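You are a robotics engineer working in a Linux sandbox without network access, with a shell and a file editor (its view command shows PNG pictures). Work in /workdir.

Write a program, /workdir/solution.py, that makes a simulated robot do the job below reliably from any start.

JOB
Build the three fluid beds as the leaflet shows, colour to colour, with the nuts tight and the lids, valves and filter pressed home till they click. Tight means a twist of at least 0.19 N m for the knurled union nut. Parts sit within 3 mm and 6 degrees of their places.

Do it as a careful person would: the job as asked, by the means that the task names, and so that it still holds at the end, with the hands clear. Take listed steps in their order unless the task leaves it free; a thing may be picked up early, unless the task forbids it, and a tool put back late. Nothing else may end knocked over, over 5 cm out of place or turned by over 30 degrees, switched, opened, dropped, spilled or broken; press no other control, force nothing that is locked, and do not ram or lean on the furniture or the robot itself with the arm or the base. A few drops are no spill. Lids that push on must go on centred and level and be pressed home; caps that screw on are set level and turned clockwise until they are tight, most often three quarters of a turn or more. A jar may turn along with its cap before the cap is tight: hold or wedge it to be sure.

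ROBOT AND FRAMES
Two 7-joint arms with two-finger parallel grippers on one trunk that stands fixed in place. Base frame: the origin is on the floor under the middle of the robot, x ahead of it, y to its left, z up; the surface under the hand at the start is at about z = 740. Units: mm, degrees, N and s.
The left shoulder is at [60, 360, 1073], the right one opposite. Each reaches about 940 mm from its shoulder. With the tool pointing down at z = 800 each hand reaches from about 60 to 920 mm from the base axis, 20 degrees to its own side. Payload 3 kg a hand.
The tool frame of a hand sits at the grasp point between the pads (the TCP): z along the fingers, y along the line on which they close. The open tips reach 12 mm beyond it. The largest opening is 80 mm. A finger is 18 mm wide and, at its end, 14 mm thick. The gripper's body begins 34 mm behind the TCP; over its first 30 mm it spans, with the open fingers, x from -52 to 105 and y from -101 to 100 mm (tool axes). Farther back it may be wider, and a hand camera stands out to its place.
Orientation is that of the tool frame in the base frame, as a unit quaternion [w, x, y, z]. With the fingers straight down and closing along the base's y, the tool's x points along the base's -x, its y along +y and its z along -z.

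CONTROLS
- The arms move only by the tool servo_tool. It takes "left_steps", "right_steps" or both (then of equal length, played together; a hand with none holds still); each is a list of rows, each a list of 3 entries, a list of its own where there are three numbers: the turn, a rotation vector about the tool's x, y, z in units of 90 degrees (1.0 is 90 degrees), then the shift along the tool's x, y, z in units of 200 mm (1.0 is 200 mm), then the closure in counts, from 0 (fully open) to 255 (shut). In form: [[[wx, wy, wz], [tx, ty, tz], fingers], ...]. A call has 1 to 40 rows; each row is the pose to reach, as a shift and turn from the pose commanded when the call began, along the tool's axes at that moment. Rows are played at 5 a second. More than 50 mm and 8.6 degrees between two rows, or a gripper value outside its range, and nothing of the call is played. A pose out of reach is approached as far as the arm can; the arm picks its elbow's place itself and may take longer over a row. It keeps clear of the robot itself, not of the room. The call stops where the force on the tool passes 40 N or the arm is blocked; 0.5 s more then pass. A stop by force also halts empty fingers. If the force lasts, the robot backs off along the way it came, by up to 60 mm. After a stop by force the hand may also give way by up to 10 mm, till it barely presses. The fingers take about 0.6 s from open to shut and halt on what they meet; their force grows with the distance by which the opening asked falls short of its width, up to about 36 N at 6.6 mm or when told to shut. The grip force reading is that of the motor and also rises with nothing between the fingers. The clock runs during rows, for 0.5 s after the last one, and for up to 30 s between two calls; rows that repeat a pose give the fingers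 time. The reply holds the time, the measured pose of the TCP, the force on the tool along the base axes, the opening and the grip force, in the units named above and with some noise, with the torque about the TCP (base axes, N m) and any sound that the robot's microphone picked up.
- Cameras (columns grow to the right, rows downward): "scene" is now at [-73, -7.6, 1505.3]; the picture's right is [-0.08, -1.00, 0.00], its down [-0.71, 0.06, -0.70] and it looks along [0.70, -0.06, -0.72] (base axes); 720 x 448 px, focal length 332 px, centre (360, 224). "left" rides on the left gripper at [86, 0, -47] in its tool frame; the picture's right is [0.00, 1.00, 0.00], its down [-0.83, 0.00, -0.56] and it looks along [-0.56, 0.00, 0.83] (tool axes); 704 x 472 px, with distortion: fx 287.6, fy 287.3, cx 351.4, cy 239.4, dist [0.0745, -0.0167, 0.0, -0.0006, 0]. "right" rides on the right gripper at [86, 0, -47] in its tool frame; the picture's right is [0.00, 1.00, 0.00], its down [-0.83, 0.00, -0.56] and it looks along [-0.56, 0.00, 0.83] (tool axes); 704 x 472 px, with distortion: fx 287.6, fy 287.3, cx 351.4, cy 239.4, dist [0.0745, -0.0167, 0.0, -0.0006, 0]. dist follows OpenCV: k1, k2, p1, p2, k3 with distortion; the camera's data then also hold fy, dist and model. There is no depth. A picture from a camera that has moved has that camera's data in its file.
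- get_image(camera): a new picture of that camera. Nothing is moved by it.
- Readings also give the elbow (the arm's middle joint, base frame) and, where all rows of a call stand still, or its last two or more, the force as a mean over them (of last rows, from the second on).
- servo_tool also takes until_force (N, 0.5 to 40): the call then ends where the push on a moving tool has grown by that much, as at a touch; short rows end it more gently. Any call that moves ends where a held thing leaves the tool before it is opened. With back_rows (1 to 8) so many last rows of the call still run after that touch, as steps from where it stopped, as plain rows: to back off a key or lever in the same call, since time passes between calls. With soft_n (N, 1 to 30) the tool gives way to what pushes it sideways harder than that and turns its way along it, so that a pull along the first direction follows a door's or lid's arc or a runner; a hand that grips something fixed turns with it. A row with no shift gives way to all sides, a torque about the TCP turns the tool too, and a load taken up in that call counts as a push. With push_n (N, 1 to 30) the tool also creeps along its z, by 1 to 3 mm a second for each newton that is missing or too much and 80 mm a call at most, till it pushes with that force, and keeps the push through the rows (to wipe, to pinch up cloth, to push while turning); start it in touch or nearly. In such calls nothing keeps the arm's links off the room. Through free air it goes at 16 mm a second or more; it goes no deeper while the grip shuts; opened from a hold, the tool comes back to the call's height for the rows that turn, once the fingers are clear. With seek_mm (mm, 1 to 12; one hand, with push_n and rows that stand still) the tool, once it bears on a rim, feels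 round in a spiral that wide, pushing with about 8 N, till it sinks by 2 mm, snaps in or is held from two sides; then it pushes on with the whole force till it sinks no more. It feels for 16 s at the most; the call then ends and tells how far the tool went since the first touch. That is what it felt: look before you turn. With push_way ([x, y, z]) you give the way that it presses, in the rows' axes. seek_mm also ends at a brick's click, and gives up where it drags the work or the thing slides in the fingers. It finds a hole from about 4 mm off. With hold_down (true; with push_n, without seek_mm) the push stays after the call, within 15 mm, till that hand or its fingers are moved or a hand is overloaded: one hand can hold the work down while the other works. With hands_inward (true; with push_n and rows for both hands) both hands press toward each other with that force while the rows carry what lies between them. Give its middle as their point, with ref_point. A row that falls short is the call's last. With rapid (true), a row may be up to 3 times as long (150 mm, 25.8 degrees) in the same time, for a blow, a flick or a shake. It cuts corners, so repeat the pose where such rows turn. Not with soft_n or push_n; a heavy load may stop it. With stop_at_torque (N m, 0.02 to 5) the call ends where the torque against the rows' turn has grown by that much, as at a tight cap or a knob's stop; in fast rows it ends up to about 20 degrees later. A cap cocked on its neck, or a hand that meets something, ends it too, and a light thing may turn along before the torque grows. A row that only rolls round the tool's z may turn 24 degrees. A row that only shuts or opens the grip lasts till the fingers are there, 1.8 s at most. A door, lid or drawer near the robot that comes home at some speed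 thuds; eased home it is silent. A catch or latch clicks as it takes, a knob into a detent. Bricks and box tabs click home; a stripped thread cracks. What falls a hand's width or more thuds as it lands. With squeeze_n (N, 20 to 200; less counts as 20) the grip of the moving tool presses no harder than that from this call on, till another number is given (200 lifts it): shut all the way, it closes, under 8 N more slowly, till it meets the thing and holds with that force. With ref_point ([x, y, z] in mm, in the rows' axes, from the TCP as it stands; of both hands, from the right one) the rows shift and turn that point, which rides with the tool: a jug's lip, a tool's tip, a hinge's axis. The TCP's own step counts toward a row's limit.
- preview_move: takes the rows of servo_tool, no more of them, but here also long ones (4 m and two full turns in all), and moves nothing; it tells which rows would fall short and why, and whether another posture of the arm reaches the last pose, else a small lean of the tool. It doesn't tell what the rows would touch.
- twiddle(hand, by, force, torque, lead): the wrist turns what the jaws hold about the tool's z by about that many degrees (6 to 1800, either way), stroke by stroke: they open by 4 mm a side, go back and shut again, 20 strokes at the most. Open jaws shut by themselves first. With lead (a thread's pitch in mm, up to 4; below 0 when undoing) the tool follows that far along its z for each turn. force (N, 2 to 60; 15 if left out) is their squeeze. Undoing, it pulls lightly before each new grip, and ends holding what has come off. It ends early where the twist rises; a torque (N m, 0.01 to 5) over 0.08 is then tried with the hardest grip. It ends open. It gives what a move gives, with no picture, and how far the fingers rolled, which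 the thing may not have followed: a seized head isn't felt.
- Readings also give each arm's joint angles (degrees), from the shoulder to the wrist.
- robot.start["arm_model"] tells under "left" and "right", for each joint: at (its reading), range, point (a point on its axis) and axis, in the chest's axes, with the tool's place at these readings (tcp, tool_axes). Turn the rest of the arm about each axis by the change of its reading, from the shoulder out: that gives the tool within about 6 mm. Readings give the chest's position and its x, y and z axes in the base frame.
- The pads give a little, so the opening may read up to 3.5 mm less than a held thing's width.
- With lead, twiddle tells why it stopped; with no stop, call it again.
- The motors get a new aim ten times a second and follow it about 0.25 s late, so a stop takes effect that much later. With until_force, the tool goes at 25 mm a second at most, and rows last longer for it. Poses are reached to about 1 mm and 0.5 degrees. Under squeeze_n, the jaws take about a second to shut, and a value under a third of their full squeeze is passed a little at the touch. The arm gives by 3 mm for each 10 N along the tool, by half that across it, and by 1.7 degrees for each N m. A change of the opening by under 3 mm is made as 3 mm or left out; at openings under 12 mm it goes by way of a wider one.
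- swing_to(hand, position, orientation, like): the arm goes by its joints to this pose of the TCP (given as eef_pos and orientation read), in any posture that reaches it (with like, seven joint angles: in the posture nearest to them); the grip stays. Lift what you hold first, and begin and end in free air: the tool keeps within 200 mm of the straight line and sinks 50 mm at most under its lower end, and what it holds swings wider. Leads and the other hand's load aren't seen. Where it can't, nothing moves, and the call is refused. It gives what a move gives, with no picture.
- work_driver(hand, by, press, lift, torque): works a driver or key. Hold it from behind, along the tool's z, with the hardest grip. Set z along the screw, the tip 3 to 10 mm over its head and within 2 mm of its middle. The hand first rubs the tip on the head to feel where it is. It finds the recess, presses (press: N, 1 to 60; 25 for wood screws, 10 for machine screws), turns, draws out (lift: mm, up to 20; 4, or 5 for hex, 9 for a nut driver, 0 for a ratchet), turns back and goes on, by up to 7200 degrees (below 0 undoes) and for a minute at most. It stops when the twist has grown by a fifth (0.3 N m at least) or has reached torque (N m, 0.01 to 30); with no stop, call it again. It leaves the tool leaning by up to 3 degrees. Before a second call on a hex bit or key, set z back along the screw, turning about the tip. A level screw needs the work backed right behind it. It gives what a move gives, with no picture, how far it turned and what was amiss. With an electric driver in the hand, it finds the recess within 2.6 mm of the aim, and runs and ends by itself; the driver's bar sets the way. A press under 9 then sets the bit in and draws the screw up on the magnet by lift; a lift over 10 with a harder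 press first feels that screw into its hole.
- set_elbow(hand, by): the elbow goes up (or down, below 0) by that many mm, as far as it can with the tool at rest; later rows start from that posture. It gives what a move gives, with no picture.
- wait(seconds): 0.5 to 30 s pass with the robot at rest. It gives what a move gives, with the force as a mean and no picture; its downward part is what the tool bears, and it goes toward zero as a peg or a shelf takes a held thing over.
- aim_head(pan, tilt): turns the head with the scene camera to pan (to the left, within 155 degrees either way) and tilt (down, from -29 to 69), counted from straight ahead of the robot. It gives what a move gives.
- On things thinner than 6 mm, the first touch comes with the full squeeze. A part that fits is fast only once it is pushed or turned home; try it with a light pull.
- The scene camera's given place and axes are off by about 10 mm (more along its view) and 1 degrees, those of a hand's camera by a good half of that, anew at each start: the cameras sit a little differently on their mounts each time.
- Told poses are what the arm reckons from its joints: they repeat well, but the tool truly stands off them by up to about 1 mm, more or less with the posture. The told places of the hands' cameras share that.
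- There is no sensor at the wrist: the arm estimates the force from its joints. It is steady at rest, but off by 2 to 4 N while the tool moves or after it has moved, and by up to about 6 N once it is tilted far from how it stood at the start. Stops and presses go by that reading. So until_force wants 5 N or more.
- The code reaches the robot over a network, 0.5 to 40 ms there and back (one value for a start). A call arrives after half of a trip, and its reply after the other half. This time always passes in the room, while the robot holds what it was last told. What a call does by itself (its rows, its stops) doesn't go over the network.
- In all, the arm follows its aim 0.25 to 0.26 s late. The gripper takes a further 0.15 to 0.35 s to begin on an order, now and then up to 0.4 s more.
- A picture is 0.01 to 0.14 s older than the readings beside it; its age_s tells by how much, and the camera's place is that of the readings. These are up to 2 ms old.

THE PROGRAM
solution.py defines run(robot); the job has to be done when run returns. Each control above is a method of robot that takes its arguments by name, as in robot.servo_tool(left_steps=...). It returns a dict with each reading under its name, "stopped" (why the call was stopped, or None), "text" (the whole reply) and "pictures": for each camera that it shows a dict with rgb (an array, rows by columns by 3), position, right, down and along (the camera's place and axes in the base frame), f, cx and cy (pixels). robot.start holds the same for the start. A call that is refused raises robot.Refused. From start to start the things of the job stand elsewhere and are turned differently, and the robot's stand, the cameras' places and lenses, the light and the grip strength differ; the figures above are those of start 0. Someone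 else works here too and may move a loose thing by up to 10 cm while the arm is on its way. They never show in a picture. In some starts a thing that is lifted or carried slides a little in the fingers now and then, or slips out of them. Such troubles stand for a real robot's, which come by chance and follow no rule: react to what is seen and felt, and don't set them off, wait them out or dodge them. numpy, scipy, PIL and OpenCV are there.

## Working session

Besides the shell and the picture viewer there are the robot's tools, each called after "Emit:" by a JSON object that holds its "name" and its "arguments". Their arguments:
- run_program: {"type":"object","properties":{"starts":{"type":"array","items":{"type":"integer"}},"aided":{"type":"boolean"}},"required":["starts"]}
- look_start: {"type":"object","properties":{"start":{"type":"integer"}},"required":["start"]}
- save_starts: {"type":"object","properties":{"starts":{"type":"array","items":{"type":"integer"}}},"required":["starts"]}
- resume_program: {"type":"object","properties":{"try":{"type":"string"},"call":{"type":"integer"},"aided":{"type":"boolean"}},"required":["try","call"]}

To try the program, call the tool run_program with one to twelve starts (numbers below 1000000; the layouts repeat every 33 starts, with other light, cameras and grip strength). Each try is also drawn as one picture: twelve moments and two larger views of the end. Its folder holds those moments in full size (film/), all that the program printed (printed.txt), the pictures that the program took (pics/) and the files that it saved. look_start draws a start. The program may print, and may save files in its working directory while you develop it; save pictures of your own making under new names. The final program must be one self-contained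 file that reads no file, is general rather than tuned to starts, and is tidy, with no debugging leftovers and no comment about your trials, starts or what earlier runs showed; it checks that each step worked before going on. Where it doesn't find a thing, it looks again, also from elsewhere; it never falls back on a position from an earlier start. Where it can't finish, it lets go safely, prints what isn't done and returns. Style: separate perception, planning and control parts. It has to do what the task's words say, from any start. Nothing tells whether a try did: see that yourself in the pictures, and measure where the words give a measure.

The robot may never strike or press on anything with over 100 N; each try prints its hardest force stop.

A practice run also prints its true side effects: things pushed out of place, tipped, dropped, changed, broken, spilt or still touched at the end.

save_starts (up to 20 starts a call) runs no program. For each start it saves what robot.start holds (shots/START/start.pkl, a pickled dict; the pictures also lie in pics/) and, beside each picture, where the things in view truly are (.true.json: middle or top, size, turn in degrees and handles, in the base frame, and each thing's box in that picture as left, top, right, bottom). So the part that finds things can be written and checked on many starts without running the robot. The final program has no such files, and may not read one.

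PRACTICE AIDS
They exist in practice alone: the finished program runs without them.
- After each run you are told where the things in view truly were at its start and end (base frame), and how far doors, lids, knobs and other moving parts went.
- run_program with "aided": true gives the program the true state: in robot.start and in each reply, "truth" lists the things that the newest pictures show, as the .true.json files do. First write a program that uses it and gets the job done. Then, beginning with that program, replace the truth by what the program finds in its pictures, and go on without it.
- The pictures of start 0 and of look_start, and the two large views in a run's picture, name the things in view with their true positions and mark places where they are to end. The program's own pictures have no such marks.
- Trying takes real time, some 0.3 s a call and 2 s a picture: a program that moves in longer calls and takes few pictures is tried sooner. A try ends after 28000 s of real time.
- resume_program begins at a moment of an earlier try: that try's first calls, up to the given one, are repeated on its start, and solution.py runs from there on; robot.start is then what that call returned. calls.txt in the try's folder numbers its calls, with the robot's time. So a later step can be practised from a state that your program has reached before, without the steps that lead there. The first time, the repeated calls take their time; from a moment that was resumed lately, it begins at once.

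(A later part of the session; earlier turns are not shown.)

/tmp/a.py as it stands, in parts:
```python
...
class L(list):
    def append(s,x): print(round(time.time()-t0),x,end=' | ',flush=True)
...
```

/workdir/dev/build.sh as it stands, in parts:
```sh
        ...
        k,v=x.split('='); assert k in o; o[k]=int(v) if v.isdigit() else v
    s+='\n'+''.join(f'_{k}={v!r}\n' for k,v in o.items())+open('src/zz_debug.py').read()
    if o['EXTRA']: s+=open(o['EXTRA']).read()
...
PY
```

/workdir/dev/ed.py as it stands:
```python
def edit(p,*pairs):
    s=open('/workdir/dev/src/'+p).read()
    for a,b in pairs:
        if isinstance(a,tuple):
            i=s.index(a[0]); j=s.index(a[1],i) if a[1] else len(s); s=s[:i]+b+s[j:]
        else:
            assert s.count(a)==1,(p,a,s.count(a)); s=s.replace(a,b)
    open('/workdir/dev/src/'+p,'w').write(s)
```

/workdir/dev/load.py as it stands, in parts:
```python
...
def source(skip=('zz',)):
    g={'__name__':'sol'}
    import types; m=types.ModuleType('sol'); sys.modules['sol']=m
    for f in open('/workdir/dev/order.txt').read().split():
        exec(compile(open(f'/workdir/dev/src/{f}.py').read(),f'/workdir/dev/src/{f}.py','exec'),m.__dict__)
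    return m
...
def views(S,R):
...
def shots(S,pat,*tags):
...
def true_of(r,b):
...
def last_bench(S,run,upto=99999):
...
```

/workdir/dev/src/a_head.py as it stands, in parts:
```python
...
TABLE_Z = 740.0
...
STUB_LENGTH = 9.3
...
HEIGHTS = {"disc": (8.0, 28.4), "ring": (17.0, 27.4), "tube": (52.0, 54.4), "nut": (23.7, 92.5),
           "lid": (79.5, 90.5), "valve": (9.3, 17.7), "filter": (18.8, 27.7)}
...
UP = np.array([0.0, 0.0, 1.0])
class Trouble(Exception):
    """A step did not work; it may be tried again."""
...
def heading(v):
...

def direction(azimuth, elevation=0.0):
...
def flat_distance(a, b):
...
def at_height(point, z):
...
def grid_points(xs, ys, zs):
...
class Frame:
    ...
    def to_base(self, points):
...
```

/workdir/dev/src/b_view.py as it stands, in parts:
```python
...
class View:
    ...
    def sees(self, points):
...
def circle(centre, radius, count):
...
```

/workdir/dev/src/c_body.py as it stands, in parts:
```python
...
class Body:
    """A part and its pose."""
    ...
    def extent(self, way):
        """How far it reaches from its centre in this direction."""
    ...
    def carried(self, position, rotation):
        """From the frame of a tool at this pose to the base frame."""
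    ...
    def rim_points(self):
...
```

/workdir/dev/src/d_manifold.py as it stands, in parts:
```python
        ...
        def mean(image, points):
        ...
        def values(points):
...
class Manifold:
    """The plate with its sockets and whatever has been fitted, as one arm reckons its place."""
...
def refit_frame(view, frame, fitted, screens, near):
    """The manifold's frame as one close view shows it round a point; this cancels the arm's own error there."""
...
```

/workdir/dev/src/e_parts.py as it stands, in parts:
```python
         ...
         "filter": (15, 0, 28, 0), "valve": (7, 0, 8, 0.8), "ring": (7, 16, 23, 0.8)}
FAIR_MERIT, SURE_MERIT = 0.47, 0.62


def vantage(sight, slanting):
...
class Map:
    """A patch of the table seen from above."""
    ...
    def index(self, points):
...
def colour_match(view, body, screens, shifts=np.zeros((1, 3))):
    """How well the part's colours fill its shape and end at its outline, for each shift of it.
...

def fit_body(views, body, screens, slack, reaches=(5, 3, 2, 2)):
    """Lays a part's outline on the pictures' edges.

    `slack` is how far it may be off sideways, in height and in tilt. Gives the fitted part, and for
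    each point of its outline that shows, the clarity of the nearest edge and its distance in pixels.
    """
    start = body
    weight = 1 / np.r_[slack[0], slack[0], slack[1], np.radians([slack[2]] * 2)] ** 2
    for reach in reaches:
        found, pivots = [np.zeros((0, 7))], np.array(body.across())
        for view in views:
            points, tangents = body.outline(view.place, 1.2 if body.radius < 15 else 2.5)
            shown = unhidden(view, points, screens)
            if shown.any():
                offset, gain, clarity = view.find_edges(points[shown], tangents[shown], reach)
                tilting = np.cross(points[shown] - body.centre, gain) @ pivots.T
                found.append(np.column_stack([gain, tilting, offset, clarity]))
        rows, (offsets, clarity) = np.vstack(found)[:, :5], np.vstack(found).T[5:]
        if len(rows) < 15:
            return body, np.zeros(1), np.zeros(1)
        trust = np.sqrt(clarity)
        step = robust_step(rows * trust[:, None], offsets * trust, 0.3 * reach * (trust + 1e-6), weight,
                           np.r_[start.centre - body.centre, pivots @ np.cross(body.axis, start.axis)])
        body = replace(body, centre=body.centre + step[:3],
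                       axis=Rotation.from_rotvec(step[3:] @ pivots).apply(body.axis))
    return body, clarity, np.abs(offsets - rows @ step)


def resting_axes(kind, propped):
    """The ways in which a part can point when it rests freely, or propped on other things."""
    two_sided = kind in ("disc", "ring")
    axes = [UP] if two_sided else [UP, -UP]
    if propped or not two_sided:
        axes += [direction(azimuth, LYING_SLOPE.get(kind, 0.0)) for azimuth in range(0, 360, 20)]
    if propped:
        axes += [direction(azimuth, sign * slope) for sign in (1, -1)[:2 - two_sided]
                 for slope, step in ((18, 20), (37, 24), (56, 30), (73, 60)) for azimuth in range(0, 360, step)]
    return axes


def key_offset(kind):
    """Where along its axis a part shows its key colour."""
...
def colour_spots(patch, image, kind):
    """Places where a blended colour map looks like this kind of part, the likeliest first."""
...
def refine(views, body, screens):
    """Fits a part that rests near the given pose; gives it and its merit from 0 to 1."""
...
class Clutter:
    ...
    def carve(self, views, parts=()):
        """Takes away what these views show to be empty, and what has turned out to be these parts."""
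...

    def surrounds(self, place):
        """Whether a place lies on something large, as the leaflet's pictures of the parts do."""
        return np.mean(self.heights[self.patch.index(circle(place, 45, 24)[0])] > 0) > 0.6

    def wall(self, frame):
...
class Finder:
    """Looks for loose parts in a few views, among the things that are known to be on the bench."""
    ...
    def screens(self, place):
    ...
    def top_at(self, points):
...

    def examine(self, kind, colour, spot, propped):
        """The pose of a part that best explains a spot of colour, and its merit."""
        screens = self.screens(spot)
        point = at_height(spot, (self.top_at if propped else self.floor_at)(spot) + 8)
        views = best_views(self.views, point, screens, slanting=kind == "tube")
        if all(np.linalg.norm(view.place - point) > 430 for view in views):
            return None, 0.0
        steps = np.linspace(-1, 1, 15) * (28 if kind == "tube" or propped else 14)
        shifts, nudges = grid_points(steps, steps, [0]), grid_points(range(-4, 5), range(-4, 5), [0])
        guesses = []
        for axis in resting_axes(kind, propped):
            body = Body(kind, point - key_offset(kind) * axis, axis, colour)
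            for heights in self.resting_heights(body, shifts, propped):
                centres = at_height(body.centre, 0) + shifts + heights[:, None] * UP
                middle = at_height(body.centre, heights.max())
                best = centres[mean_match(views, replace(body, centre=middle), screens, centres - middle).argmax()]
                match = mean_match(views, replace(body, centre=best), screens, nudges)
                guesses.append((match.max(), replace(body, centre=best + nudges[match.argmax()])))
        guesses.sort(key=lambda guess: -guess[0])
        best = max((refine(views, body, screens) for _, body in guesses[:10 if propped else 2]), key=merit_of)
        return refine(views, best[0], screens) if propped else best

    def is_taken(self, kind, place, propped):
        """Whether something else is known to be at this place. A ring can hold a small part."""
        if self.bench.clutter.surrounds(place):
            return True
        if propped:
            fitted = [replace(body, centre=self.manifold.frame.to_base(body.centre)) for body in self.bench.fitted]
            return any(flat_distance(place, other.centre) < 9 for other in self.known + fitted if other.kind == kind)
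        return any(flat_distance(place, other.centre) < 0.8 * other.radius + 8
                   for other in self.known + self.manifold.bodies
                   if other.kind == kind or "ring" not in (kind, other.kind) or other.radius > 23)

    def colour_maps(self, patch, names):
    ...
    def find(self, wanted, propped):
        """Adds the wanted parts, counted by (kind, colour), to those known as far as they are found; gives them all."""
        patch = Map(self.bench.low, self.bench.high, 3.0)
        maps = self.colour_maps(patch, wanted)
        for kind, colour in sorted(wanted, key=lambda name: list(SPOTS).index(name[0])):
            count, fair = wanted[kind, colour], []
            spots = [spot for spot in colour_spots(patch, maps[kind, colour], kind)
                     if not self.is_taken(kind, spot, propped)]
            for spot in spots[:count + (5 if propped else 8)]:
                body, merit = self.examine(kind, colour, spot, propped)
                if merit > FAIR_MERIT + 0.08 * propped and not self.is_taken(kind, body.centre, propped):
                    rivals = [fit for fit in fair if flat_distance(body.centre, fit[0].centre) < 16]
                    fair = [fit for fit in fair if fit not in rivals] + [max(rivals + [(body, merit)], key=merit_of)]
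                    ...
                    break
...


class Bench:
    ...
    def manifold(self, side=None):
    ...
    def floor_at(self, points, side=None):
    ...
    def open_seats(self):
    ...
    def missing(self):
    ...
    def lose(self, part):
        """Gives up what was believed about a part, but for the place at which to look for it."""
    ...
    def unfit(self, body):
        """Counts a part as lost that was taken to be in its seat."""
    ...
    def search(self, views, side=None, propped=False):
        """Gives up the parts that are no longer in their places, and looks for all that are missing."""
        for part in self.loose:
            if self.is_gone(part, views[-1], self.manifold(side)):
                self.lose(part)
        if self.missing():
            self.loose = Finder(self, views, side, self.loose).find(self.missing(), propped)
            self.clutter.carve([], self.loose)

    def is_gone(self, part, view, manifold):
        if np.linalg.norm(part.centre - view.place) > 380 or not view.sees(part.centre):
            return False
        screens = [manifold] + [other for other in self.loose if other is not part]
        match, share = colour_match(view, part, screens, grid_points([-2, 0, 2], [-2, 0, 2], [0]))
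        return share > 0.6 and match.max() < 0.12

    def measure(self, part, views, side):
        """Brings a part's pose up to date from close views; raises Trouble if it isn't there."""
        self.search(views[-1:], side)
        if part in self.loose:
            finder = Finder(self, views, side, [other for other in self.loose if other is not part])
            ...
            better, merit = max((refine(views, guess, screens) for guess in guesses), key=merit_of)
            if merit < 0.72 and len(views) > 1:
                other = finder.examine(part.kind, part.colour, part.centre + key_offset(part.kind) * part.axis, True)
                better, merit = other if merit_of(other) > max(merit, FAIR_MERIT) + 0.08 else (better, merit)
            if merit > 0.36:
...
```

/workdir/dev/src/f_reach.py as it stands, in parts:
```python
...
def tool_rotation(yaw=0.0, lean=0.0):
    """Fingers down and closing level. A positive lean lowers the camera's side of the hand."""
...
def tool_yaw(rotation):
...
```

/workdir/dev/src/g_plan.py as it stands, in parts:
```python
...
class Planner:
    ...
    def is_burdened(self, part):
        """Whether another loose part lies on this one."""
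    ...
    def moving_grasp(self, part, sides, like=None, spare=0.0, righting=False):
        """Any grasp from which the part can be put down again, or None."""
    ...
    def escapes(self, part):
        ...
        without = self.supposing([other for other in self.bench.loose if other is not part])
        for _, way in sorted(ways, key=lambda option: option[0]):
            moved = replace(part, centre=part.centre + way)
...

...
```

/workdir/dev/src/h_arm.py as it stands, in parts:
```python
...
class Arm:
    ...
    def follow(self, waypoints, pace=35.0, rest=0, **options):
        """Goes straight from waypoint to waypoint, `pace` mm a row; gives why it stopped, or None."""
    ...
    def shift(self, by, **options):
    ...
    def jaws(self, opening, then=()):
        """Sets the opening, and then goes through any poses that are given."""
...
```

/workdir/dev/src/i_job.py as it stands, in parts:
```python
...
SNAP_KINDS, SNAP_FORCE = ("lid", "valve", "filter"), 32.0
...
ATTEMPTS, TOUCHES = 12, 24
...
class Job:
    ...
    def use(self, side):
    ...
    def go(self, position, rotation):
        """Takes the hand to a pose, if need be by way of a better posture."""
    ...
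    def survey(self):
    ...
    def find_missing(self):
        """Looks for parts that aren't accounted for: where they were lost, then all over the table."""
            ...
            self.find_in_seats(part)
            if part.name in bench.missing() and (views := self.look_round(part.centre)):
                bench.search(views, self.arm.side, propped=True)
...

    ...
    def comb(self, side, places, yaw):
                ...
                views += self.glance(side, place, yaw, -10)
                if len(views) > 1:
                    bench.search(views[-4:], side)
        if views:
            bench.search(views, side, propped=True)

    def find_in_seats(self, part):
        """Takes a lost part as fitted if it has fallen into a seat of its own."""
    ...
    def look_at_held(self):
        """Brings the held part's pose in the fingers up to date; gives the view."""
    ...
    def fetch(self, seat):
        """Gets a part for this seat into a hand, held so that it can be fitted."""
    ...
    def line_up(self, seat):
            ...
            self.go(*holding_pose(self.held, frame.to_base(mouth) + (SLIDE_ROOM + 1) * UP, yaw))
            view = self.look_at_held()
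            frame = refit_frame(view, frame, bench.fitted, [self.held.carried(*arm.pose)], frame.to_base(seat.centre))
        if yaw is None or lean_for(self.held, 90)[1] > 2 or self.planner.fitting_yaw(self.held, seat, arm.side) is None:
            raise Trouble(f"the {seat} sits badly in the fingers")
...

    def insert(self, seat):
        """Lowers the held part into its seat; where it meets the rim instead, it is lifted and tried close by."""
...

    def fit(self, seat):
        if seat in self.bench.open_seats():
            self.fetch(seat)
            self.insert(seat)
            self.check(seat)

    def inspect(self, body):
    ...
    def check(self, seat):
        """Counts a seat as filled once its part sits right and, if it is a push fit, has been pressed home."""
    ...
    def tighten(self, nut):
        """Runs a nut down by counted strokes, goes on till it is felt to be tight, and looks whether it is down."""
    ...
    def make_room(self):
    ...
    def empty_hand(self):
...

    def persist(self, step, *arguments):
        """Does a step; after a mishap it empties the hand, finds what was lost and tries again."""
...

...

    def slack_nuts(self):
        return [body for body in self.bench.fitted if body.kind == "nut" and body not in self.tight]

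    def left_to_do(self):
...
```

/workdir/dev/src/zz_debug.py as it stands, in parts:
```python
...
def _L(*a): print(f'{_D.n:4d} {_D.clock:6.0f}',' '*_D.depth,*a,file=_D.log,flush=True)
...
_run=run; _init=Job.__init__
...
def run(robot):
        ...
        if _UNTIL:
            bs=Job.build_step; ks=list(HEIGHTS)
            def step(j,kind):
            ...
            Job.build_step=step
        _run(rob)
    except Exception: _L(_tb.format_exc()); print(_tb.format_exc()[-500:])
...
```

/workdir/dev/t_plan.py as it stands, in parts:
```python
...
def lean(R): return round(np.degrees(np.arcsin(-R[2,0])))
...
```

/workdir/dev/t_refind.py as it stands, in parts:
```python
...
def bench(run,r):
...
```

```bash
cd /workdir/dev; cat > /tmp/e.py <<'E'
import sys; sys.path.insert(0,'/workdir/dev')
from ed import edit
edit('e_parts.py',
('''    def surrounds(self, place):
        """Whether a place lies on something large, as the leaflet's pictures of the parts do."""
        return np.mean(self.heights[self.patch.index(circle(place, 45, 24)[0])] > 0) > 0.6
''','''    def rules_out(self, place):
        """Whether a place lies off the table or on something large, as the leaflet's pictures of the parts do."""
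        covered = np.mean(self.heights[self.patch.index(circle(place, 45, 24)[0])] > 0)
        return covered > 0.6 or self.to_edge[self.patch.index(place)] < 10
'''),
("self.bench.clutter.surrounds(place)","self.bench.clutter.rules_out(place)"),
(('''        for part in self.loose:
            if self.is_gone(part, views[-1]''','    def measure('),'''        for part in self.loose:
            if is_gone(part, views[-1], [self.manifold(side)] + [other for other in self.loose if other is not part]):
                self.lose(part)
        self.check_tubes(views[-1], side)
        if self.missing():
            self.loose = Finder(self, views, side, self.loose).find(self.missing(), propped)
            self.clutter.carve([], self.loose)

    def check_tubes(self, view, side, screens=()):
        """Gives up the tubes that have left their seats, as they easily do until their nuts are on."""
        frame = self.manifold(side).frame
        for tube, seat in product(self.fitted, self.open_seats()):
            if (tube.kind, seat.kind) == ("tube", "nut") and flat_distance(tube.centre, seat.centre) < 1:
                others = Manifold(frame, [body for body in self.fitted if body is not tube])
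                if is_gone(replace(tube, centre=frame.to_base(tube.centre)), view, [others, *self.loose, *screens]):
                    self.unfit(tube)

'''),
('''def fit_body(views''','''def is_gone(part, view, screens):
    """Whether a view shows a part's place clearly, and the part not in it."""
    if np.linalg.norm(part.centre - view.place) > 380 or not view.sees(part.centre):
        return False
    match, share = colour_match(view, part, screens, grid_points([-2, 0, 2], [-2, 0, 2], [0]))
    return share > 0.6 and match.max() < 0.12


def fit_body(views'''))
edit('g_plan.py',("for _, way in sorted(ways, key=lambda option: option[0]):","for _, way in sorted(ways, key=lambda option: option[0])[:40]:"))
edit('i_job.py',
('''            view = self.look_at_held()
            frame = refit_frame(view, frame, bench.fitted, [self.held.carried(*arm.pose)], frame.to_base(seat.centre))
''','''            view, screens = self.look_at_held(), [self.held.carried(*arm.pose)]
            bench.check_tubes(view, arm.side, screens)
            frame = refit_frame(view, frame, bench.fitted, screens, frame.to_base(seat.centre))
        if seat is not bench.open_seats()[0]:
            raise Trouble(f"the {bench.open_seats()[0]} has left its seat")
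'''),
('''    def fit(self, seat):
        if seat in self.bench.open_seats():
            self.fetch(seat)
            self.insert(seat)
            self.check(seat)
''','''    def fit(self, seat):
        self.fetch(seat)
        self.insert(seat)
        self.check(seat)
'''),
(('    def persist(self','    def slack_nuts'),'''    def next_step(self):
        """Does the first of the leaflet's steps that is still to do, if there is one."""
        seats, nuts = self.bench.open_seats(), self.slack_nuts()
        if nuts and all(seat.kind in SNAP_KINDS for seat in seats):
            self.tighten(nuts[0])
        elif seats:
            if seats[0].kind == "tube" and all(body.kind != "tube" for body in self.bench.fitted):
                self.make_room()
            self.fit(seats[0])

    def persist(self):
        """Gets a step further; after a mishap it empties the hand, finds what was lost and tries again."""
        for remaining in range(ATTEMPTS - 1, -1, -1):
            try:
                self.empty_hand()
                self.find_missing()
                return self.next_step()
            except Trouble as trouble:
                if not remaining:
                    raise
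                print(f"Trying again: {trouble}.")

    def build(self):
        self.survey()
        for _ in range(2 * len(self.bench.seats)):
            self.persist()
            if not self.left_to_do():
                return
        raise Trouble("steps keep coming undone")

'''))
edit('zz_debug.py',
(('            bs=Job.build_step','        _run(rob)'),'''            bs=Job.next_step; ks=list(HEIGHTS)
            def step(j):
                if ks.index(j.bench.open_seats()[0].kind)>ks.index(_UNTIL): raise SystemError('until')
                bs(j)
            Job.next_step=step
'''))
E
python /tmp/e.py; python lint.py; cat > t_tubes.py <<'E'
from load import *
S=source()
for run in sys.argv[1:]:
    out=[]
    for r in shots(S,run):
        F=r['fitted'] or []
        for t in F:
            if t.kind=='tube' and not any(b.kind=='nut' and S.flat_distance(b.centre,t.centre)<1 for b in F):
                p=S.replace(t,centre=r['frame'].to_base(t.centre)); v=r['view']
                if np.linalg.norm(p.centre-v.place)>380 or not v.sees(p.centre): continue
                sc=[S.Manifold(r['frame'],[b for b in F if b is not t]),*r['loose']]+([r['held'].carried(*r['tool'][:2])] if r['held'] else [])
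                m,sh=S.colour_match(v,p,sc,S.grid_points([-2,0,2],[-2,0,2],[0]))
                if sh>0.6: out.append((round(float(m.max()),2),r['n'],r['tag'],t.colour[0]))
    print(run,len(out),sum(o[2]=='line_up' for o in out),sorted(out)[:3],flush=True)
E
(timeout 550 python t_tubes.py 029_start{0,1,9,10} 032_start{11,13,14,16} > /tmp/o1 2>&1 & timeout 550 python t_tubes.py 032_start17 033_start{15,19,2,39,40} >/tmp/o2 2>&1; wait; cat /tmp/o1 /tmp/o2)
```

```text
long lines []
029_start0 12 4 [(0.75, 443, 'line_up', 'o'), (0.77, 383, 'inspect', 'g'), (0.77, 421, 'line_up', 'g')]
029_start1 12 4 [(0.71, 376, 'line_up', 'o'), (0.73, 270, 'inspect', 'p'), (0.75, 292, 'inspect', 'g')]
029_start9 12 3 [(0.72, 370, 'inspect', 'g'), (0.74, 408, 'inspect', 'o'), (0.76, 322, 'inspect', 'p')]
029_start10 12 4 [(0.74, 294, 'inspect', 'g'), (0.74, 337, 'inspect', 'o'), (0.76, 374, 'line_up', 'o')]
032_start11 12 4 [(0.72, 312, 'inspect', 'o'), (0.73, 290, 'inspect', 'g'), (0.75, 271, 'inspect', 'p')]
032_start13 15 7 [(0.68, 281, 'line_up', 'o'), (0.69, 262, 'line_up', 'p'), (0.69, 281, 'line_up', 'g')]
032_start14 12 4 [(0.67, 367, 'line_up', 'o'), (0.72, 374, 'inspect', 'o'), (0.74, 308, 'inspect', 'g')]
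032_start16 12 4 [(0.7, 298, 'line_up', 'o'), (0.74, 222, 'inspect', 'p'), (0.74, 244, 'inspect', 'g')]
032_start17 13 3 [(0.72, 265, 'inspect', 'o'), (0.75, 246, 'inspect', 'g'), (0.75, 322, 'take', 'o')]
033_start15 16 7 [(0.66, 418, 'line_up', 'o'), (0.67, 395, 'line_up', 'g'), (0.69, 376, 'line_up', 'p')]
033_start19 13 3 [(0.71, 251, 'inspect', 'g'), (0.75, 231, 'inspect', 'p'), (0.75, 270, 'inspect', 'o')]
033_start2 19 7 [(0.69, 302, 'line_up', 'p'), (0.7, 363, 'line_up', 'o'), (0.71, 341, 'line_up', 'g')]
033_start39 17 7 [(0.63, 281, 'line_up', 'p'), (0.64, 322, 'line_up', 'o'), (0.71, 301, 'line_up', 'g')]
033_start40 42 4 [(-0.15, 377, 'find_missing', 'p'), (-0.15, 430, 'find_missing', 'p'), (-0.15, 453, 'find_missing', 'p')]
```

```bash
cd /workdir/dev; cat > /tmp/a.py <<'E'
import sys; sys.path.insert(0,'/workdir/dev')
from t_plan import *
for run in ('029_start0','033_start19'):
  for r in shots(S,run,'line_up'):
    if r['held'].kind=='nut':
        h=r['held'].carried(*r['tool'][:2]); F=r['fitted']; t=min([b for b in F if b.kind=='tube'],key=lambda b:S.flat_distance(r['frame'].to_base(b.centre),h.centre))
        print(S.colour_match(r['view'],S.replace(t,centre=r['frame'].to_base(t.centre)),[S.Manifold(r['frame'],[b for b in F if b is not t]),h]),end=' ')
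B,P,RE=last_bench(S,'033_start40',349)
V=[r for r in shots(S,'033_start40','look_round') if r['n']<360]
print([(r['n'],r['side']) for r in V],B.missing())
t=time.time(); B.search([r['view'] for r in V],'right',propped=True); print(time.time()-t,B.missing())
T={(t['name'],tuple(t['centre'])):t for r in V for t in r['truth']}
print([(t['name'],t['centre'],t['tilt']) for t in T.values() if 'tube' in t['name'] or 'nut' in t['name']])
for p in B.loose:
    if p.kind in('tube','nut'): print(p,p.centre,round(p.tilt),round(S.heading(p.axis)),P.is_burdened(p))
V2=[r for r in shots(S,'033_start40','find_missing') if 350<r['n']<384]
for side in ('right','left'):
    vs=[r['view'] for r in V2 if r['side']==side]
    if vs and B.missing(): B.search(vs,side,propped=True); print(side,len(vs),B.missing())
for p in B.loose:
    if p.kind in('tube','nut'):
        g=P.moving_grasp(p,RE); print(p,p.centre,round(p.tilt),round(S.heading(p.axis)),P.is_burdened(p),g and (g.side,lean(g.rotation),round(S.tool_yaw(g.rotation))))
E
timeout 550 python /tmp/a.py
```

```text
(array([0.68]), 0.5656742556917689) (array([0.69]), 0.5814360770577933) (array([0.72]), 0.5684210526315789) (array([0.76]), 0.6051724137931035) (array([0.78]), 0.5844827586206897) (array([0.66]), 0.532871972318339) [(348, 'right'), (350, 'right'), (352, 'right')] Counter({('nut', ''): 1})
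68.52832317352295 Counter({('nut', ''): 1})
[('powder tube', [719.0, 169.0, 776.0], 138), ('powder tube', [627.0, -14.0, 820.0], 0), ('powder tube', [628.0, -110.0, 820.0], 0), ('knurled union nut', [466.0, -239.0, 749.0], 0), ('knurled union nut', [677.0, -444.0, 749.0], 0), ('knurled union nut', [718.0, 153.0, 749.0], 180)]
nut [ 465.68 -238.8   749.83] 1 9 False
nut [ 677.36 -443.87  750.18] 1 150 False
purple tube [718.87 169.1  776.51] 138 -92 False
right 6 Counter({('nut', ''): 1})
left 6 Counter({('nut', ''): 1})
nut [ 465.68 -238.8   749.83] 1 9 False ('right', 0, 30)
nut [ 677.36 -443.87  750.18] 1 150 False ('right', 0, 15)
purple tube [718.87 169.1  776.51] 138 -92 False ('left', 0, -92)
```

```bash
cd /workdir/dev; cat > /tmp/e.py <<'E'
import sys; sys.path.insert(0,'/workdir/dev')
from ed import edit
edit('e_parts.py',
(('''        if propped:
            points = body.rim_points() + shifts''','    def examine('),'''        on_floor, on_end = self.floor_at(body.centre + shifts) + body.extent(-UP), abs(body.axis[2]) == 1
        if propped:
            points = body.rim_points() + shifts[:, None]
            on_top = body.centre[2] + (self.top_at(points) - points[..., 2]).max(1)
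            return [on_top, np.maximum(on_top - 8, self.manifold.table + body.extent(-UP))] + [on_floor] * on_end
        return [on_floor] + [on_floor - STUB_LENGTH] * (body.kind in ("valve", "filter") and body.tilt == 0)

'''),
("def is_gone(part, view, screens):","def is_gone(part, view, screens, least_share=0.6):"),
("return share > 0.6 and","return share > least_share and"),
('''                if is_gone(replace(tube, centre=frame.to_base(tube.centre)), view, [others, *self.loose, *screens]):
''','''                seated = replace(tube, centre=frame.to_base(tube.centre))
                if is_gone(seated, view, [others, *self.loose, *screens], least_share=0.45):
'''))
E
python /tmp/e.py; sed -i '3,7d' /tmp/a.py; timeout 550 python /tmp/a.py
```

```text
[(348, 'right'), (350, 'right'), (352, 'right')] Counter({('nut', ''): 1})Traceback (most recent call last):
  File "/tmp/a.py", line 6, in <module>
    t=time.time(); B.search([r['view'] for r in V],'right',propped=True); print(time.time()-t,B.missing())
                   ~~~~~~~~^^^^^^^^^^^^^^^^^^^^^^^^^^^^^^^^^^^^^^^^^^^^^
  File "/workdir/dev/src/e_parts.py", line 453, in search
    self.loose = Finder(self, views, side, self.loose).find(self.missing(), propped)
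                 ~~~~~~~~~~~~~~~~~~~~~~~~~~~~~~~~~~~~~~~~~~^^^^^^^^^^^^^^^^^^^^^^^^^
  File "/workdir/dev/src/e_parts.py", line 386, in find
    body, merit = self.examine(kind, colour, spot, propped)
                  ~~~~~~~~~~~~^^^^^^^^^^^^^^^^^^^^^^^^^^^^^
  File "/workdir/dev/src/e_parts.py", line 346, in examine
    for heights in self.resting_heights(body, shifts, propped):
                   ~~~~~~~~~~~~~~~~~~~~^^^^^^^^^^^^^^^^^^^^^^^
  File "/workdir/dev/src/e_parts.py", line 331, in resting_heights
    return [on_top, np.maximum(on_top - 8, self.manifold.table + body.extent(-UP))] + [on_floor] * on_end
                                                                                      ~~~~~~~~~~~^~~~~~~~
TypeError: can't multiply sequence by non-int of type 'numpy.bool'
```

```bash
cd /workdir/dev; sed -i 's/abs(body.axis\[2\]) == 1$/body.tilt in (0, 180)/' src/e_parts.py; timeout 550 python /tmp/a.py
```

```text
[(348, 'right'), (350, 'right'), (352, 'right')] Counter({('nut', ''): 1})
68.35752892494202 Counter({('nut', ''): 1})
[('powder tube', [719.0, 169.0, 776.0], 138), ('powder tube', [627.0, -14.0, 820.0], 0), ('powder tube', [628.0, -110.0, 820.0], 0), ('knurled union nut', [466.0, -239.0, 749.0], 0), ('knurled union nut', [677.0, -444.0, 749.0], 0), ('knurled union nut', [718.0, 153.0, 749.0], 180)]
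nut [ 465.68 -238.8   749.83] 1 9 False
nut [ 677.36 -443.87  750.18] 1 150 False
purple tube [718.87 169.1  776.51] 138 -92 False
right 6 Counter({('nut', ''): 1})
left 6 Counter({('nut', ''): 1})
nut [ 465.68 -238.8   749.83] 1 9 False ('right', 0, 30)
nut [ 677.36 -443.87  750.18] 1 150 False ('right', 0, 15)
purple tube [718.87 169.1  776.51] 138 -92 False ('left', 0, -92)
```

```bash
cd /workdir/dev; cat > /tmp/b.py <<'E'
import sys; sys.path.insert(0,'/workdir/dev')
from t_plan import *
B,P,RE=last_bench(S,'033_start40',349)
V=[r['view'] for r in shots(S,'033_start40','look_round') if r['n']<360]
B.check_tubes(V[-1],'right'); tube=S.Body('tube',np.array([718.87,169.1,776.51]),S.direction(-92,-48),'purple')
F=S.Finder(B,V,'right',B.loose+[tube]); patch=S.Map(B.low,B.high,3.0); m=F.colour_maps(patch,{('nut',''):1})
sp=[s for s in S.colour_spots(patch,m['nut',''],'nut') if not F.is_taken('nut',s,True)]
print([s[:2].round() for s in sp[:12]])
for s in sp[:12]:
    if S.flat_distance(s,(718,153))<40: b,me=F.examine('nut','',s,True); print(s,b.centre,b.tilt,me)
b,me=S.refine(V,S.Body('nut',np.array([718,153,750.]),-S.UP),F.screens(tube.centre)); print(b.centre,b.tilt,me,[S.colour_match(v,b,F.screens(tube.centre)) for v in V])
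E
timeout 550 python /tmp/b.py
```

```text
[array([ 582., -147.]), array([573., -57.]), array([573.,  24.]), array([636.,  96.]), array([567.,  99.]), array([606., 516.]), array([ 990., -234.]), array([ 990., -156.]), array([399., 513.]), array([636.,   9.]), array([714., 153.]), array([636., -78.])]
[714.48 152.76   0.  ] [718.83 153.93 749.24] 4.803141764927933 0.5876759598199038
[718.49 153.73 749.93] 178.95257160668095 0.6384168197797048 [(array([0.53]), 0.5333333333333333), (array([0.45]), 0.5824175824175825), (array([0.59]), 0.5561403508771929)]
```

```bash
cd /workdir/dev; cat > t_flip.py <<'E'
from load import *
S=source(); res={}
for run in sys.argv[1:]:
    prev=None
    for r in shots(S,run,'take'):
        p=r['subject']
        if prev and prev['subject'].name==p.name and S.flat_distance(prev['subject'].centre,p.centre)<8 and p.kind in('nut','lid','tube') and abs(p.axis[2])>.95:
            V=[prev['view'],r['view']]; t=true_of(r,p)
            sc=[S.Manifold(r['frame'],r['fitted'])]+[b for b in r['loose'] if 5<S.flat_distance(b.centre,p.centre)<110]
            a=[S.refine(V[:k],p,sc)[1] for k in(1,2)]; b=[S.refine(V[:k],S.replace(p,axis=-p.axis),sc)[1] for k in(1,2)]
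            res.setdefault((p.kind,round(p.tilt/180),t and round(t['tilt']/180)),[]).append((a[0],a[0]-b[0],a[1],a[1]-b[1])); prev=None
        else: prev=r
for k,v in res.items(): print(k,len(v),'min',np.min(v,0),'median',np.median(v,0))
E
(timeout 550 python t_flip.py 029_start{0,1,9,10} 032_start{11,13,14,15,16} > /tmp/o1 2>&1 & timeout 550 python t_flip.py 032_start17 033_start{15,19,2,39,40} >/tmp/o2 2>&1; wait; cat /tmp/o1 /tmp/o2)
```

```text
('lid', 0, 0) 30 min [ 0.67 -0.07  0.77  0.08] median [0.84 0.11 0.92 0.16]
('tube', 0, 0) 29 min [0.8  0.26 0.76 0.17] median [0.85 0.31 0.86 0.32]
('nut', 0, 0) 24 min [0.87 0.13 0.8  0.14] median [0.94 0.22 0.87 0.24]
('tube', 0, 0) 20 min [0.82 0.26 0.83 0.26] median [0.85 0.32 0.86 0.34]
('nut', 0, 0) 17 min [0.9  0.17 0.82 0.15] median [0.94 0.24 0.87 0.24]
('lid', 0, 0) 20 min [ 0.7  -0.05  0.32  0.01] median [0.81 0.08 0.91 0.15]
```

```bash
cd /workdir/dev; cat > /tmp/e.py <<'E'
import sys; sys.path.insert(0,'/workdir/dev')
from ed import edit
edit('e_parts.py',
("spots[:count + (5 if propped else 8)]","spots[:count + 9]"),
('''        if all(np.linalg.norm(view.place - point) > 430 for view in views):
''','''        if all(np.linalg.norm(view.place - point) > SIGHT_RANGE for view in views):
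'''),
('''FAIR_MERIT, SURE_MERIT = 0.47, 0.62
''','''FAIR_MERIT, SURE_MERIT = 0.47, 0.62
SIGHT_RANGE = 430.0
'''),
('''                     if not self.is_taken(kind, spot, propped)]
''','''                     if self.in_range(spot) and not self.is_taken(kind, spot, propped)]
'''),
('''    def is_taken(self''','''    def in_range(self, spot):
        return any(np.linalg.norm(view.place - at_height(spot, TABLE_Z + 30)) < SIGHT_RANGE for view in self.views)

    def is_taken(self'''),
('''            if merit < 0.72 and len(views) > 1:
                other = finder.examine(part.kind, part.colour, part.centre + key_offset(part.kind) * part.axis, True)
''','''            if len(views) > 1:
                other = refine(views, replace(better, axis=-better.axis), screens)
                if merit < 0.72:
                    spot = part.centre + key_offset(part.kind) * part.axis
                    other = max(other, finder.examine(part.kind, part.colour, spot, True), key=merit_of)
'''))
E
python /tmp/e.py; python lint.py; sed -i '/^V2=/,/print(side/d' /tmp/a.py; timeout 550 python /tmp/a.py | tail -n +2 | cut -c1-200
cat > x_knock.py <<'E'

_sv=Job.survey; _ns=Job.next_step; _k=[]
def _ns2(j):
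    n=len(j.bench.fitted)
    if n==12: raise SystemError('until')
    if n in(9,10) and n not in _k:
        _k.append(n); t=j.bench.fitted[6 if n==9 else 8]; arm=j.use('right'); c=j.bench.frames['right'].to_base(t.centre); R=tool_rotation(0)
        arm.jaws(10); d=1 if n==9 else -1
        j.go(c+[-45*d,0,70],R); arm.follow([(c+[-45*d,0,35],R)],pace=10); arm.follow([(c+[20*d,0,35],R)],pace=12); arm.shift(60*UP); _L('KNOCKED',t)
    _ns(j)
Job.next_step=_ns2
E
./build.sh dbg CAP=120 MAXT=25 EXTRA=x_knock.py
```

```text
long lines []
89.00244402885437 Counter()
[('powder tube', [719.0, 169.0, 776.0], 138), ('powder tube', [627.0, -14.0, 820.0], 0), ('powder tube', [628.0, -110.0, 820.0], 0), ('knurled union nut', [466.0, -239.0, 749.0], 0), ('knurled union n
nut [ 465.68 -238.8   749.83] 1 9 False
nut [ 677.36 -443.87  750.18] 1 150 False
purple tube [718.87 169.1  776.51] 138 -92 False
nut [718.74 153.91 749.31] 5 43 True
nut [ 465.68 -238.8   749.83] 1 9 False ('right', 0, 30)
nut [ 677.36 -443.87  750.18] 1 150 False ('right', 0, 15)
purple tube [718.87 169.1  776.51] 138 -92 False ('left', 0, -92)
nut [718.74 153.91 749.31] 5 43 True ('left', -30, -90)
2629 lines
```

Emit:
{"name": "run_program", "arguments": {"starts": [18,40], "aided": true}}

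```text
start 18: the program ran to its end; ended at 890 s after 504 calls; force stops 0; side effects: none; picture: runs/035_start18/film.png
truly, at the start (base frame, mm): porous disc middle [927.0, 379.0, 745.0], turned 37.0 degrees; sealing ring middle [618.0, 329.0, 744.0], turned -62.0 degrees; powder tube middle [475.0, -124.0, 771.0], turned 118.0 degrees; porous disc middle [806.0, 425.0, 745.0], turned -170.0 degrees; sealing ring middle [772.0, 331.0, 744.0], turned 79.0 degrees; powder tube middle [819.0, -359.0, 771.0], turned -18.0 degrees; porous disc middle [767.0, 171.0, 745.0], turned -162.0 degrees; sealing ring middle [429.0, 192.0, 744.0], turned 56.0 degrees; powder tube middle [604.0, -266.0, 771.0], turned 82.0 degrees; knurled union nut middle [706.0, -204.0, 749.0], turned 71.0 degrees; dust lid middle [687.0, 407.0, 747.0], turned 159.0 degrees; needle valve middle [653.0, 248.0, 748.0], turned 28.0 degrees; knurled union nut middle [925.0, -200.0, 749.0], turned -148.0 degrees; dust lid middle [692.0, 71.0, 747.0], turned 178.0 degrees; needle valve middle [730.0, 240.0, 748.0], turned 80.0 degrees; knurled union nut middle [518.0, -312.0, 749.0], turned -84.0 degrees
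truly, at the end (base frame, mm): powder tube middle [627.0, 180.0, 820.0], turned -169.0 degrees; powder tube middle [627.0, 85.0, 820.0], turned -18.0 degrees; powder tube middle [627.0, -10.0, 820.0], turned 53.0 degrees; knurled union nut middle [627.0, 85.0, 801.0], turned 86.0 degrees; dust lid middle [687.0, 407.0, 747.0], turned 159.0 degrees; needle valve middle [653.0, 248.0, 748.0], turned 28.0 degrees; knurled union nut middle [627.0, 180.0, 801.0], turned -39.0 degrees; dust lid middle [692.0, 71.0, 747.0], turned 178.0 degrees; needle valve middle [730.0, 240.0, 748.0], turned 80.0 degrees; knurled union nut middle [627.0, -10.0, 801.0], turned -69.0 degrees; dust lid middle [486.0, 335.0, 747.0], turned -42.0 degrees; needle valve middle [700.0, -22.0, 748.0], turned 103.0 degrees; air filter middle [561.0, -111.0, 753.0], turned -170.0 degrees; valve holder middle [760.0, -3.0, 749.0], turned -90.0 degrees; fluid bed leaflet middle [967.0, 76.0, 873.0], turned -90.0 degrees; wing nut middle [680.0, -430.0, 750.0], turned -70.0 degrees
Trying again: the disc is no longer where it was.
Trying again: the right arm was stopped: stopped in row 16 (right hand): the held thing left the tool; the commanded pose is now the measured one.
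Trying again: the purple tube has left its seat.
Trying again: there is no free way for the right hand.
 line 2616, in run
    _run(rob)
    ~~~~^^^^^
  File "solution.py", line 2486, in run
    job.build()
    ~~~~~~~~~^^
  File "solution.py", line 2460, in build
    self.persist()
    ~~~~~~~~~~~~^^
  File "solution.py", line 2535, in g
    r=f(self,*a,**k)
  File "solution.py", line 2451, in persist
    return self.next_step()
           ~~~~~~~~~~~~~~^^
  File "solution.py", line 2623, in _ns2
    if n==12: raise SystemError('until')
              ^^^^^^^^^^^^^^^^^^^^^^^^^^
SystemError: until

real 1498 cpu 897

start 40: the program ran to its end; ended at 1087 s after 595 calls; force stops 2, the hardest at 46 N; side effects: none; picture: runs/035_start40/film.png
truly, at the start (base frame, mm): porous disc middle [692.0, 398.0, 745.0], turned 123.0 degrees; sealing ring middle [565.0, 339.0, 744.0], turned 69.0 degrees; powder tube middle [783.0, -365.0, 771.0], turned -88.0 degrees; porous disc middle [433.0, 237.0, 745.0], turned 135.0 degrees; sealing ring middle [676.0, 185.0, 744.0], turned -81.0 degrees; powder tube middle [469.0, -421.0, 771.0], turned -5.0 degrees; porous disc middle [504.0, 156.0, 745.0], turned 104.0 degrees; sealing ring middle [874.0, 238.0, 744.0], turned 142.0 degrees; powder tube middle [410.0, -127.0, 771.0], turned 179.0 degrees; knurled union nut middle [466.0, -239.0, 749.0], turned -112.0 degrees; dust lid middle [742.0, 269.0, 747.0], turned -95.0 degrees; needle valve middle [588.0, 148.0, 748.0], turned 14.0 degrees; knurled union nut middle [677.0, -444.0, 749.0], turned 81.0 degrees; dust lid middle [881.0, 316.0, 747.0], turned 110.0 degrees; needle valve middle [763.0, -268.0, 748.0], turned 104.0 degrees; knurled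 union nut middle [655.0, -227.0, 749.0], turned -145.0 degrees
truly, at the end (base frame, mm): sealing ring middle [628.0, 80.0, 785.0], turned 71.0 degrees; powder tube middle [564.0, 74.0, 800.0], turned 83.0 degrees; porous disc middle [626.0, 80.0, 776.0], turned 178.0 degrees; powder tube middle [628.0, -15.0, 820.0], turned -20.0 degrees; powder tube middle [628.0, -110.0, 820.0], turned 119.0 degrees; knurled union nut middle [627.0, -15.0, 801.0], turned -97.0 degrees; dust lid middle [742.0, 269.0, 747.0], turned -95.0 degrees; needle valve middle [588.0, 148.0, 748.0], turned 14.0 degrees; knurled union nut middle [627.0, -110.0, 801.0], turned 111.0 degrees; dust lid middle [881.0, 316.0, 747.0], turned 110.0 degrees; needle valve middle [763.0, -268.0, 748.0], turned 104.0 degrees; knurled union nut middle [553.0, 74.0, 795.0], turned 62.0 degrees; dust lid middle [759.0, 147.0, 747.0], turned -103.0 degrees; needle valve middle [686.0, -39.0, 748.0], turned 68.0 degrees; air filter middle [585.0, -361.0, 753.0], turned 6.0 degrees; valve holder middle [760.0, -103.0, 749.0], turned -90.0 degrees
Trying again: the purple tube has left its seat.
Trying again: the purple tube can't be taken as planned.
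Trying again: the purple tube can't be taken as planned.
Trying again: the purple tube can't be taken as planned.
Trying again: the purple tube can't be taken as planned.
Trying again: the purple tube can't be taken as planned.
Trying again: the purple tube can't be taken as planned.
Trying again: the purple tube can't be taken as planned.
Trying again: the purple tube can't be taken as planned.
Trying again: the purple tube can't be taken as planned.
 line 2616, in run
    _run(rob)
    ~~~~^^^^^
  File "solution.py", line 2486, in run
    job.build()
    ~~~~~~~~~^^
  File "solution.py", line 2460, in build
    self.persist()
    ~~~~~~~~~~~~^^
  File "solution.py", line 2535, in g
    r=f(self,*a,**k)
  File "solution.py", line 2451, in persist
    return self.next_step()
           ~~~~~~~~~~~~~~^^
  File "solution.py", line 2623, in _ns2
    if n==12: raise SystemError('until')
              ^^^^^^^^^^^^^^^^^^^^^^^^^^
SystemError: until

real 1305 cpu 563
```

```bash
cd /workdir; n=$(grep -m1 KNOCKED runs/035_start40/log.txt | awk '{print $1}'); awk -v n=$n '$1>=n' runs/035_start40/log.txt | grep -E -v "\. servo|\. swing|look |find_missing|persist|CKPT|line_up|measure|check " | sed 's/  */ /g' | cut -c1-150 | uniq -f2 | head -90; grep "passed its limit" runs/035_start40/log.txt | sed 's/  */ /g' | cut -c1-200
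```

```text
 304 511 KNOCKED purple tube
 304 511 fit nut [ 0. 95. 23.7] t0 h0
 304 511 take nut [ 654.8 -227.1 749.9] t1 h52 
 307 516 -> nut [ 654.8 -226.8 750.5] t0 h0 true [655.0, -227.0, 749.0] tilt 0 err [-0.2 0.2 1.5]
 310 519 -> nut [ 655. -226.7 750.5] t0 h0 true [655.0, -227.0, 749.0] tilt 0 err [-0. 0.3 1.5]
 310 519 grip nut [ 655. -226.7 750.5] t0 h0 
 316 529 held nut [-0.1 0. 14.1] t180 h-180 right yaw 75 lean 0 open 71
 316 529 insert nut [ 0. 95. 23.7] t0 h0
 319 536 inhand nut [-0.1 0. 14.1] -> [-0.4 -0.3 14.2] swing 0.2 tilt 0.1 true [628.0, 79.0, 883.0] tilt 0 err [-0.7 0.9 1. ]
 319 536 TROUBLE the purple tube has left its seat
 320 538 put_down
 324 549 inspect purple tube [ 0. 95. 52.] t0 h0
 331 558 TROUBLE the purple tube is not in its seat
 331 558 look_round [626.5 79.7 820.4]
 338 573 fit purple tube [ 0. 95. 52.] t0 h0
 338 573 set_aside purple tube [786.4 26.5 762.5] t92 h165
 338 573 take purple tube [786.4 26.5 762.5] t92 h165 
 347 608 -> purple tube [785.8 25.5 761.1] t92 h165 true [786.0, 26.0, 761.0] tilt 92 err [-0.2 -0.5 0.1]
 350 612 -> purple tube [785.8 25.8 761.1] t92 h165 true [786.0, 26.0, 761.0] tilt 92 err [-0.2 -0.2 0.1]
 350 612 TROUBLE the purple tube can't be taken as planned
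 350 612 fit purple tube [ 0. 95. 52.] t0 h0
 350 612 set_aside purple tube [785.8 25.8 761.1] t92 h165
 350 612 look_round [785.8 25.8 761.1]
 358 631 -> purple tube [786.1 25.6 761.1] t92 h165 true [786.0, 26.0, 761.0] tilt 92 err [ 0.1 -0.4 0.1]
 358 631 take purple tube [786.1 25.6 761.1] t92 h165 
 360 635 -> purple tube [786. 25.7 761.1] t92 h165 true [786.0, 26.0, 761.0] tilt 92 err [-0. -0.3 0.1]
 363 639 -> purple tube [785.5 25.7 761.1] t92 h164 true [786.0, 26.0, 761.0] tilt 92 err [-0.5 -0.3 0.1]
 363 639 TROUBLE the purple tube can't be taken as planned
 363 639 fit purple tube [ 0. 95. 52.] t0 h0
 363 639 set_aside purple tube [785.5 25.7 761.1] t92 h164
 363 639 look_round [785.5 25.7 761.1]
 371 658 -> purple tube [786.1 25.7 761.1] t92 h165 true [786.0, 26.0, 761.0] tilt 92 err [ 0.1 -0.3 0.1]
 371 658 take purple tube [786.1 25.7 761.1] t92 h165 
 373 662 -> purple tube [785.9 25.3 761.1] t92 h165 true [786.0, 26.0, 761.0] tilt 92 err [-0.1 -0.7 0.1]
 376 666 -> purple tube [785.8 25.8 761.1] t92 h165 true [786.0, 26.0, 761.0] tilt 92 err [-0.2 -0.2 0.1]
 376 666 TROUBLE the purple tube can't be taken as planned
 376 666 fit purple tube [ 0. 95. 52.] t0 h0
 376 666 set_aside purple tube [785.8 25.8 761.1] t92 h165
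 376 666 look_round [785.8 25.8 761.1]
 384 686 -> purple tube [785.9 25.4 761.1] t92 h165 true [786.0, 26.0, 761.0] tilt 92 err [-0.1 -0.6 0.1]
 384 686 take purple tube [785.9 25.4 761.1] t92 h165 
 386 690 -> purple tube [786.1 25.6 761.1] t92 h165 true [786.0, 26.0, 761.0] tilt 92 err [ 0.1 -0.4 0.1]
 389 694 -> purple tube [785.7 25.7 761.1] t92 h165 true [786.0, 26.0, 761.0] tilt 92 err [-0.3 -0.3 0.1]
 389 694 TROUBLE the purple tube can't be taken as planned
 389 694 fit purple tube [ 0. 95. 52.] t0 h0
 389 694 set_aside purple tube [785.7 25.7 761.1] t92 h165
 389 694 look_round [785.7 25.7 761.1]
 397 713 -> purple tube [786. 25.5 761.1] t92 h165 true [786.0, 26.0, 761.0] tilt 92 err [ 0. -0.5 0.1]
 397 713 take purple tube [786. 25.5 761.1] t92 h165 
 399 717 -> purple tube [786.1 25.5 761.1] t92 h165 true [786.0, 26.0, 761.0] tilt 92 err [ 0.1 -0.5 0.1]
 402 721 -> purple tube [785.7 25.6 761.1] t92 h165 true [786.0, 26.0, 761.0] tilt 92 err [-0.3 -0.4 0.1]
 402 721 TROUBLE the purple tube can't be taken as planned
 402 721 fit purple tube [ 0. 95. 52.] t0 h0
 402 721 set_aside purple tube [785.7 25.6 761.1] t92 h165
 402 721 look_round [785.7 25.6 761.1]
 410 741 -> purple tube [786. 25.5 761.1] t92 h165 true [786.0, 26.0, 761.0] tilt 92 err [ 0. -0.5 0.1]
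 410 741 take purple tube [786. 25.5 761.1] t92 h165 
 412 745 -> purple tube [786.1 25.9 761.1] t92 h165 true [786.0, 26.0, 761.0] tilt 92 err [ 0.1 -0.1 0.1]
 415 749 -> purple tube [785.9 25.9 761.1] t92 h165 true [786.0, 26.0, 761.0] tilt 92 err [-0.1 -0.1 0.1]
 415 749 TROUBLE the purple tube can't be taken as planned
 415 749 fit purple tube [ 0. 95. 52.] t0 h0
 415 749 set_aside purple tube [785.9 25.9 761.1] t92 h165
 415 749 look_round [785.9 25.9 761.1]
 423 768 -> purple tube [785.9 25.7 761.1] t92 h165 true [786.0, 26.0, 761.0] tilt 92 err [-0.1 -0.3 0.1]
 423 768 take purple tube [785.9 25.7 761.1] t92 h165 
 425 772 -> purple tube [785.9 25.8 761.1] t92 h165 true [786.0, 26.0, 761.0] tilt 92 err [-0.1 -0.2 0.1]
 428 776 TROUBLE the purple tube can't be taken as planned
 428 776 fit purple tube [ 0. 95. 52.] t0 h0
 428 776 set_aside purple tube [785.9 25.8 761.1] t92 h165
 428 776 look_round [785.9 25.8 761.1]
 436 796 -> purple tube [785.9 25.6 761.1] t92 h165 true [786.0, 26.0, 761.0] tilt 92 err [-0.1 -0.4 0.1]
 436 796 take purple tube [785.9 25.6 761.1] t92 h165 
 438 800 -> purple tube [785.9 25.6 761.1] t92 h165 true [786.0, 26.0, 761.0] tilt 92 err [-0.1 -0.4 0.1]
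 441 804 -> purple tube [785.7 25.7 761.1] t92 h165 true [786.0, 26.0, 761.0] tilt 92 err [-0.3 -0.3 0.1]
 441 804 TROUBLE the purple tube can't be taken as planned
 441 804 fit purple tube [ 0. 95. 52.] t0 h0
 441 804 set_aside purple tube [785.7 25.7 761.1] t92 h165
 441 804 look_round [785.7 25.7 761.1]
 449 824 -> purple tube [786.1 25.7 761.1] t92 h165 true [786.0, 26.0, 761.0] tilt 92 err [ 0.1 -0.3 0.1]
 449 824 take purple tube [786.1 25.7 761.1] t92 h165 
 451 828 -> purple tube [785.9 25.9 761.1] t92 h165 true [786.0, 26.0, 761.0] tilt 92 err [-0.1 -0.1 0.1]
 454 832 -> purple tube [785.7 25.6 761.1] t92 h165 true [786.0, 26.0, 761.0] tilt 92 err [-0.3 -0.4 0.1]
 454 832 TROUBLE the purple tube can't be taken as planned
 454 832 fit purple tube [ 0. 95. 52.] t0 h0
 454 832 set_aside purple tube [785.7 25.6 761.1] t92 h165
 454 832 look_round [785.7 25.6 761.1]
 462 851 -> purple tube [786. 25.7 761.1] t92 h165 true [786.0, 26.0, 761.0] tilt 92 err [ 0. -0.3 0.1]
 462 851 take purple tube [786. 25.7 761.1] t92 h165 
 464 855 -> purple tube [785.9 25.8 761.1] t92 h165 true [786.0, 26.0, 761.0] tilt 92 err [-0.1 -0.2 0.1]
 467 859 -> purple tube [786.2 25.9 761.1] t92 h165 true [786.0, 26.0, 761.0] tilt 92 err [ 0.2 -0.1 0.1]
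 181 279 . servo l 2 [860.6 225.3 758.4] F [ 0.4 -1.7 3.2] Mz -0.08 w 7.0 q [ -1 69 14 63 1 34 -43] STOP stopped in row 1 (left hand): the force on the tool passed its limit at 40 N (the readings are 
 551 1015 . servo r 6 [641.1 78.5 861.3] F [-1.1 1.9 0.8] Mz -0.06 w 10.0 q [33 45 5 83 -6 50 41] STOP stopped in row 6 (right hand): the force on the tool passed its limit at 46 N (the readings are f
```

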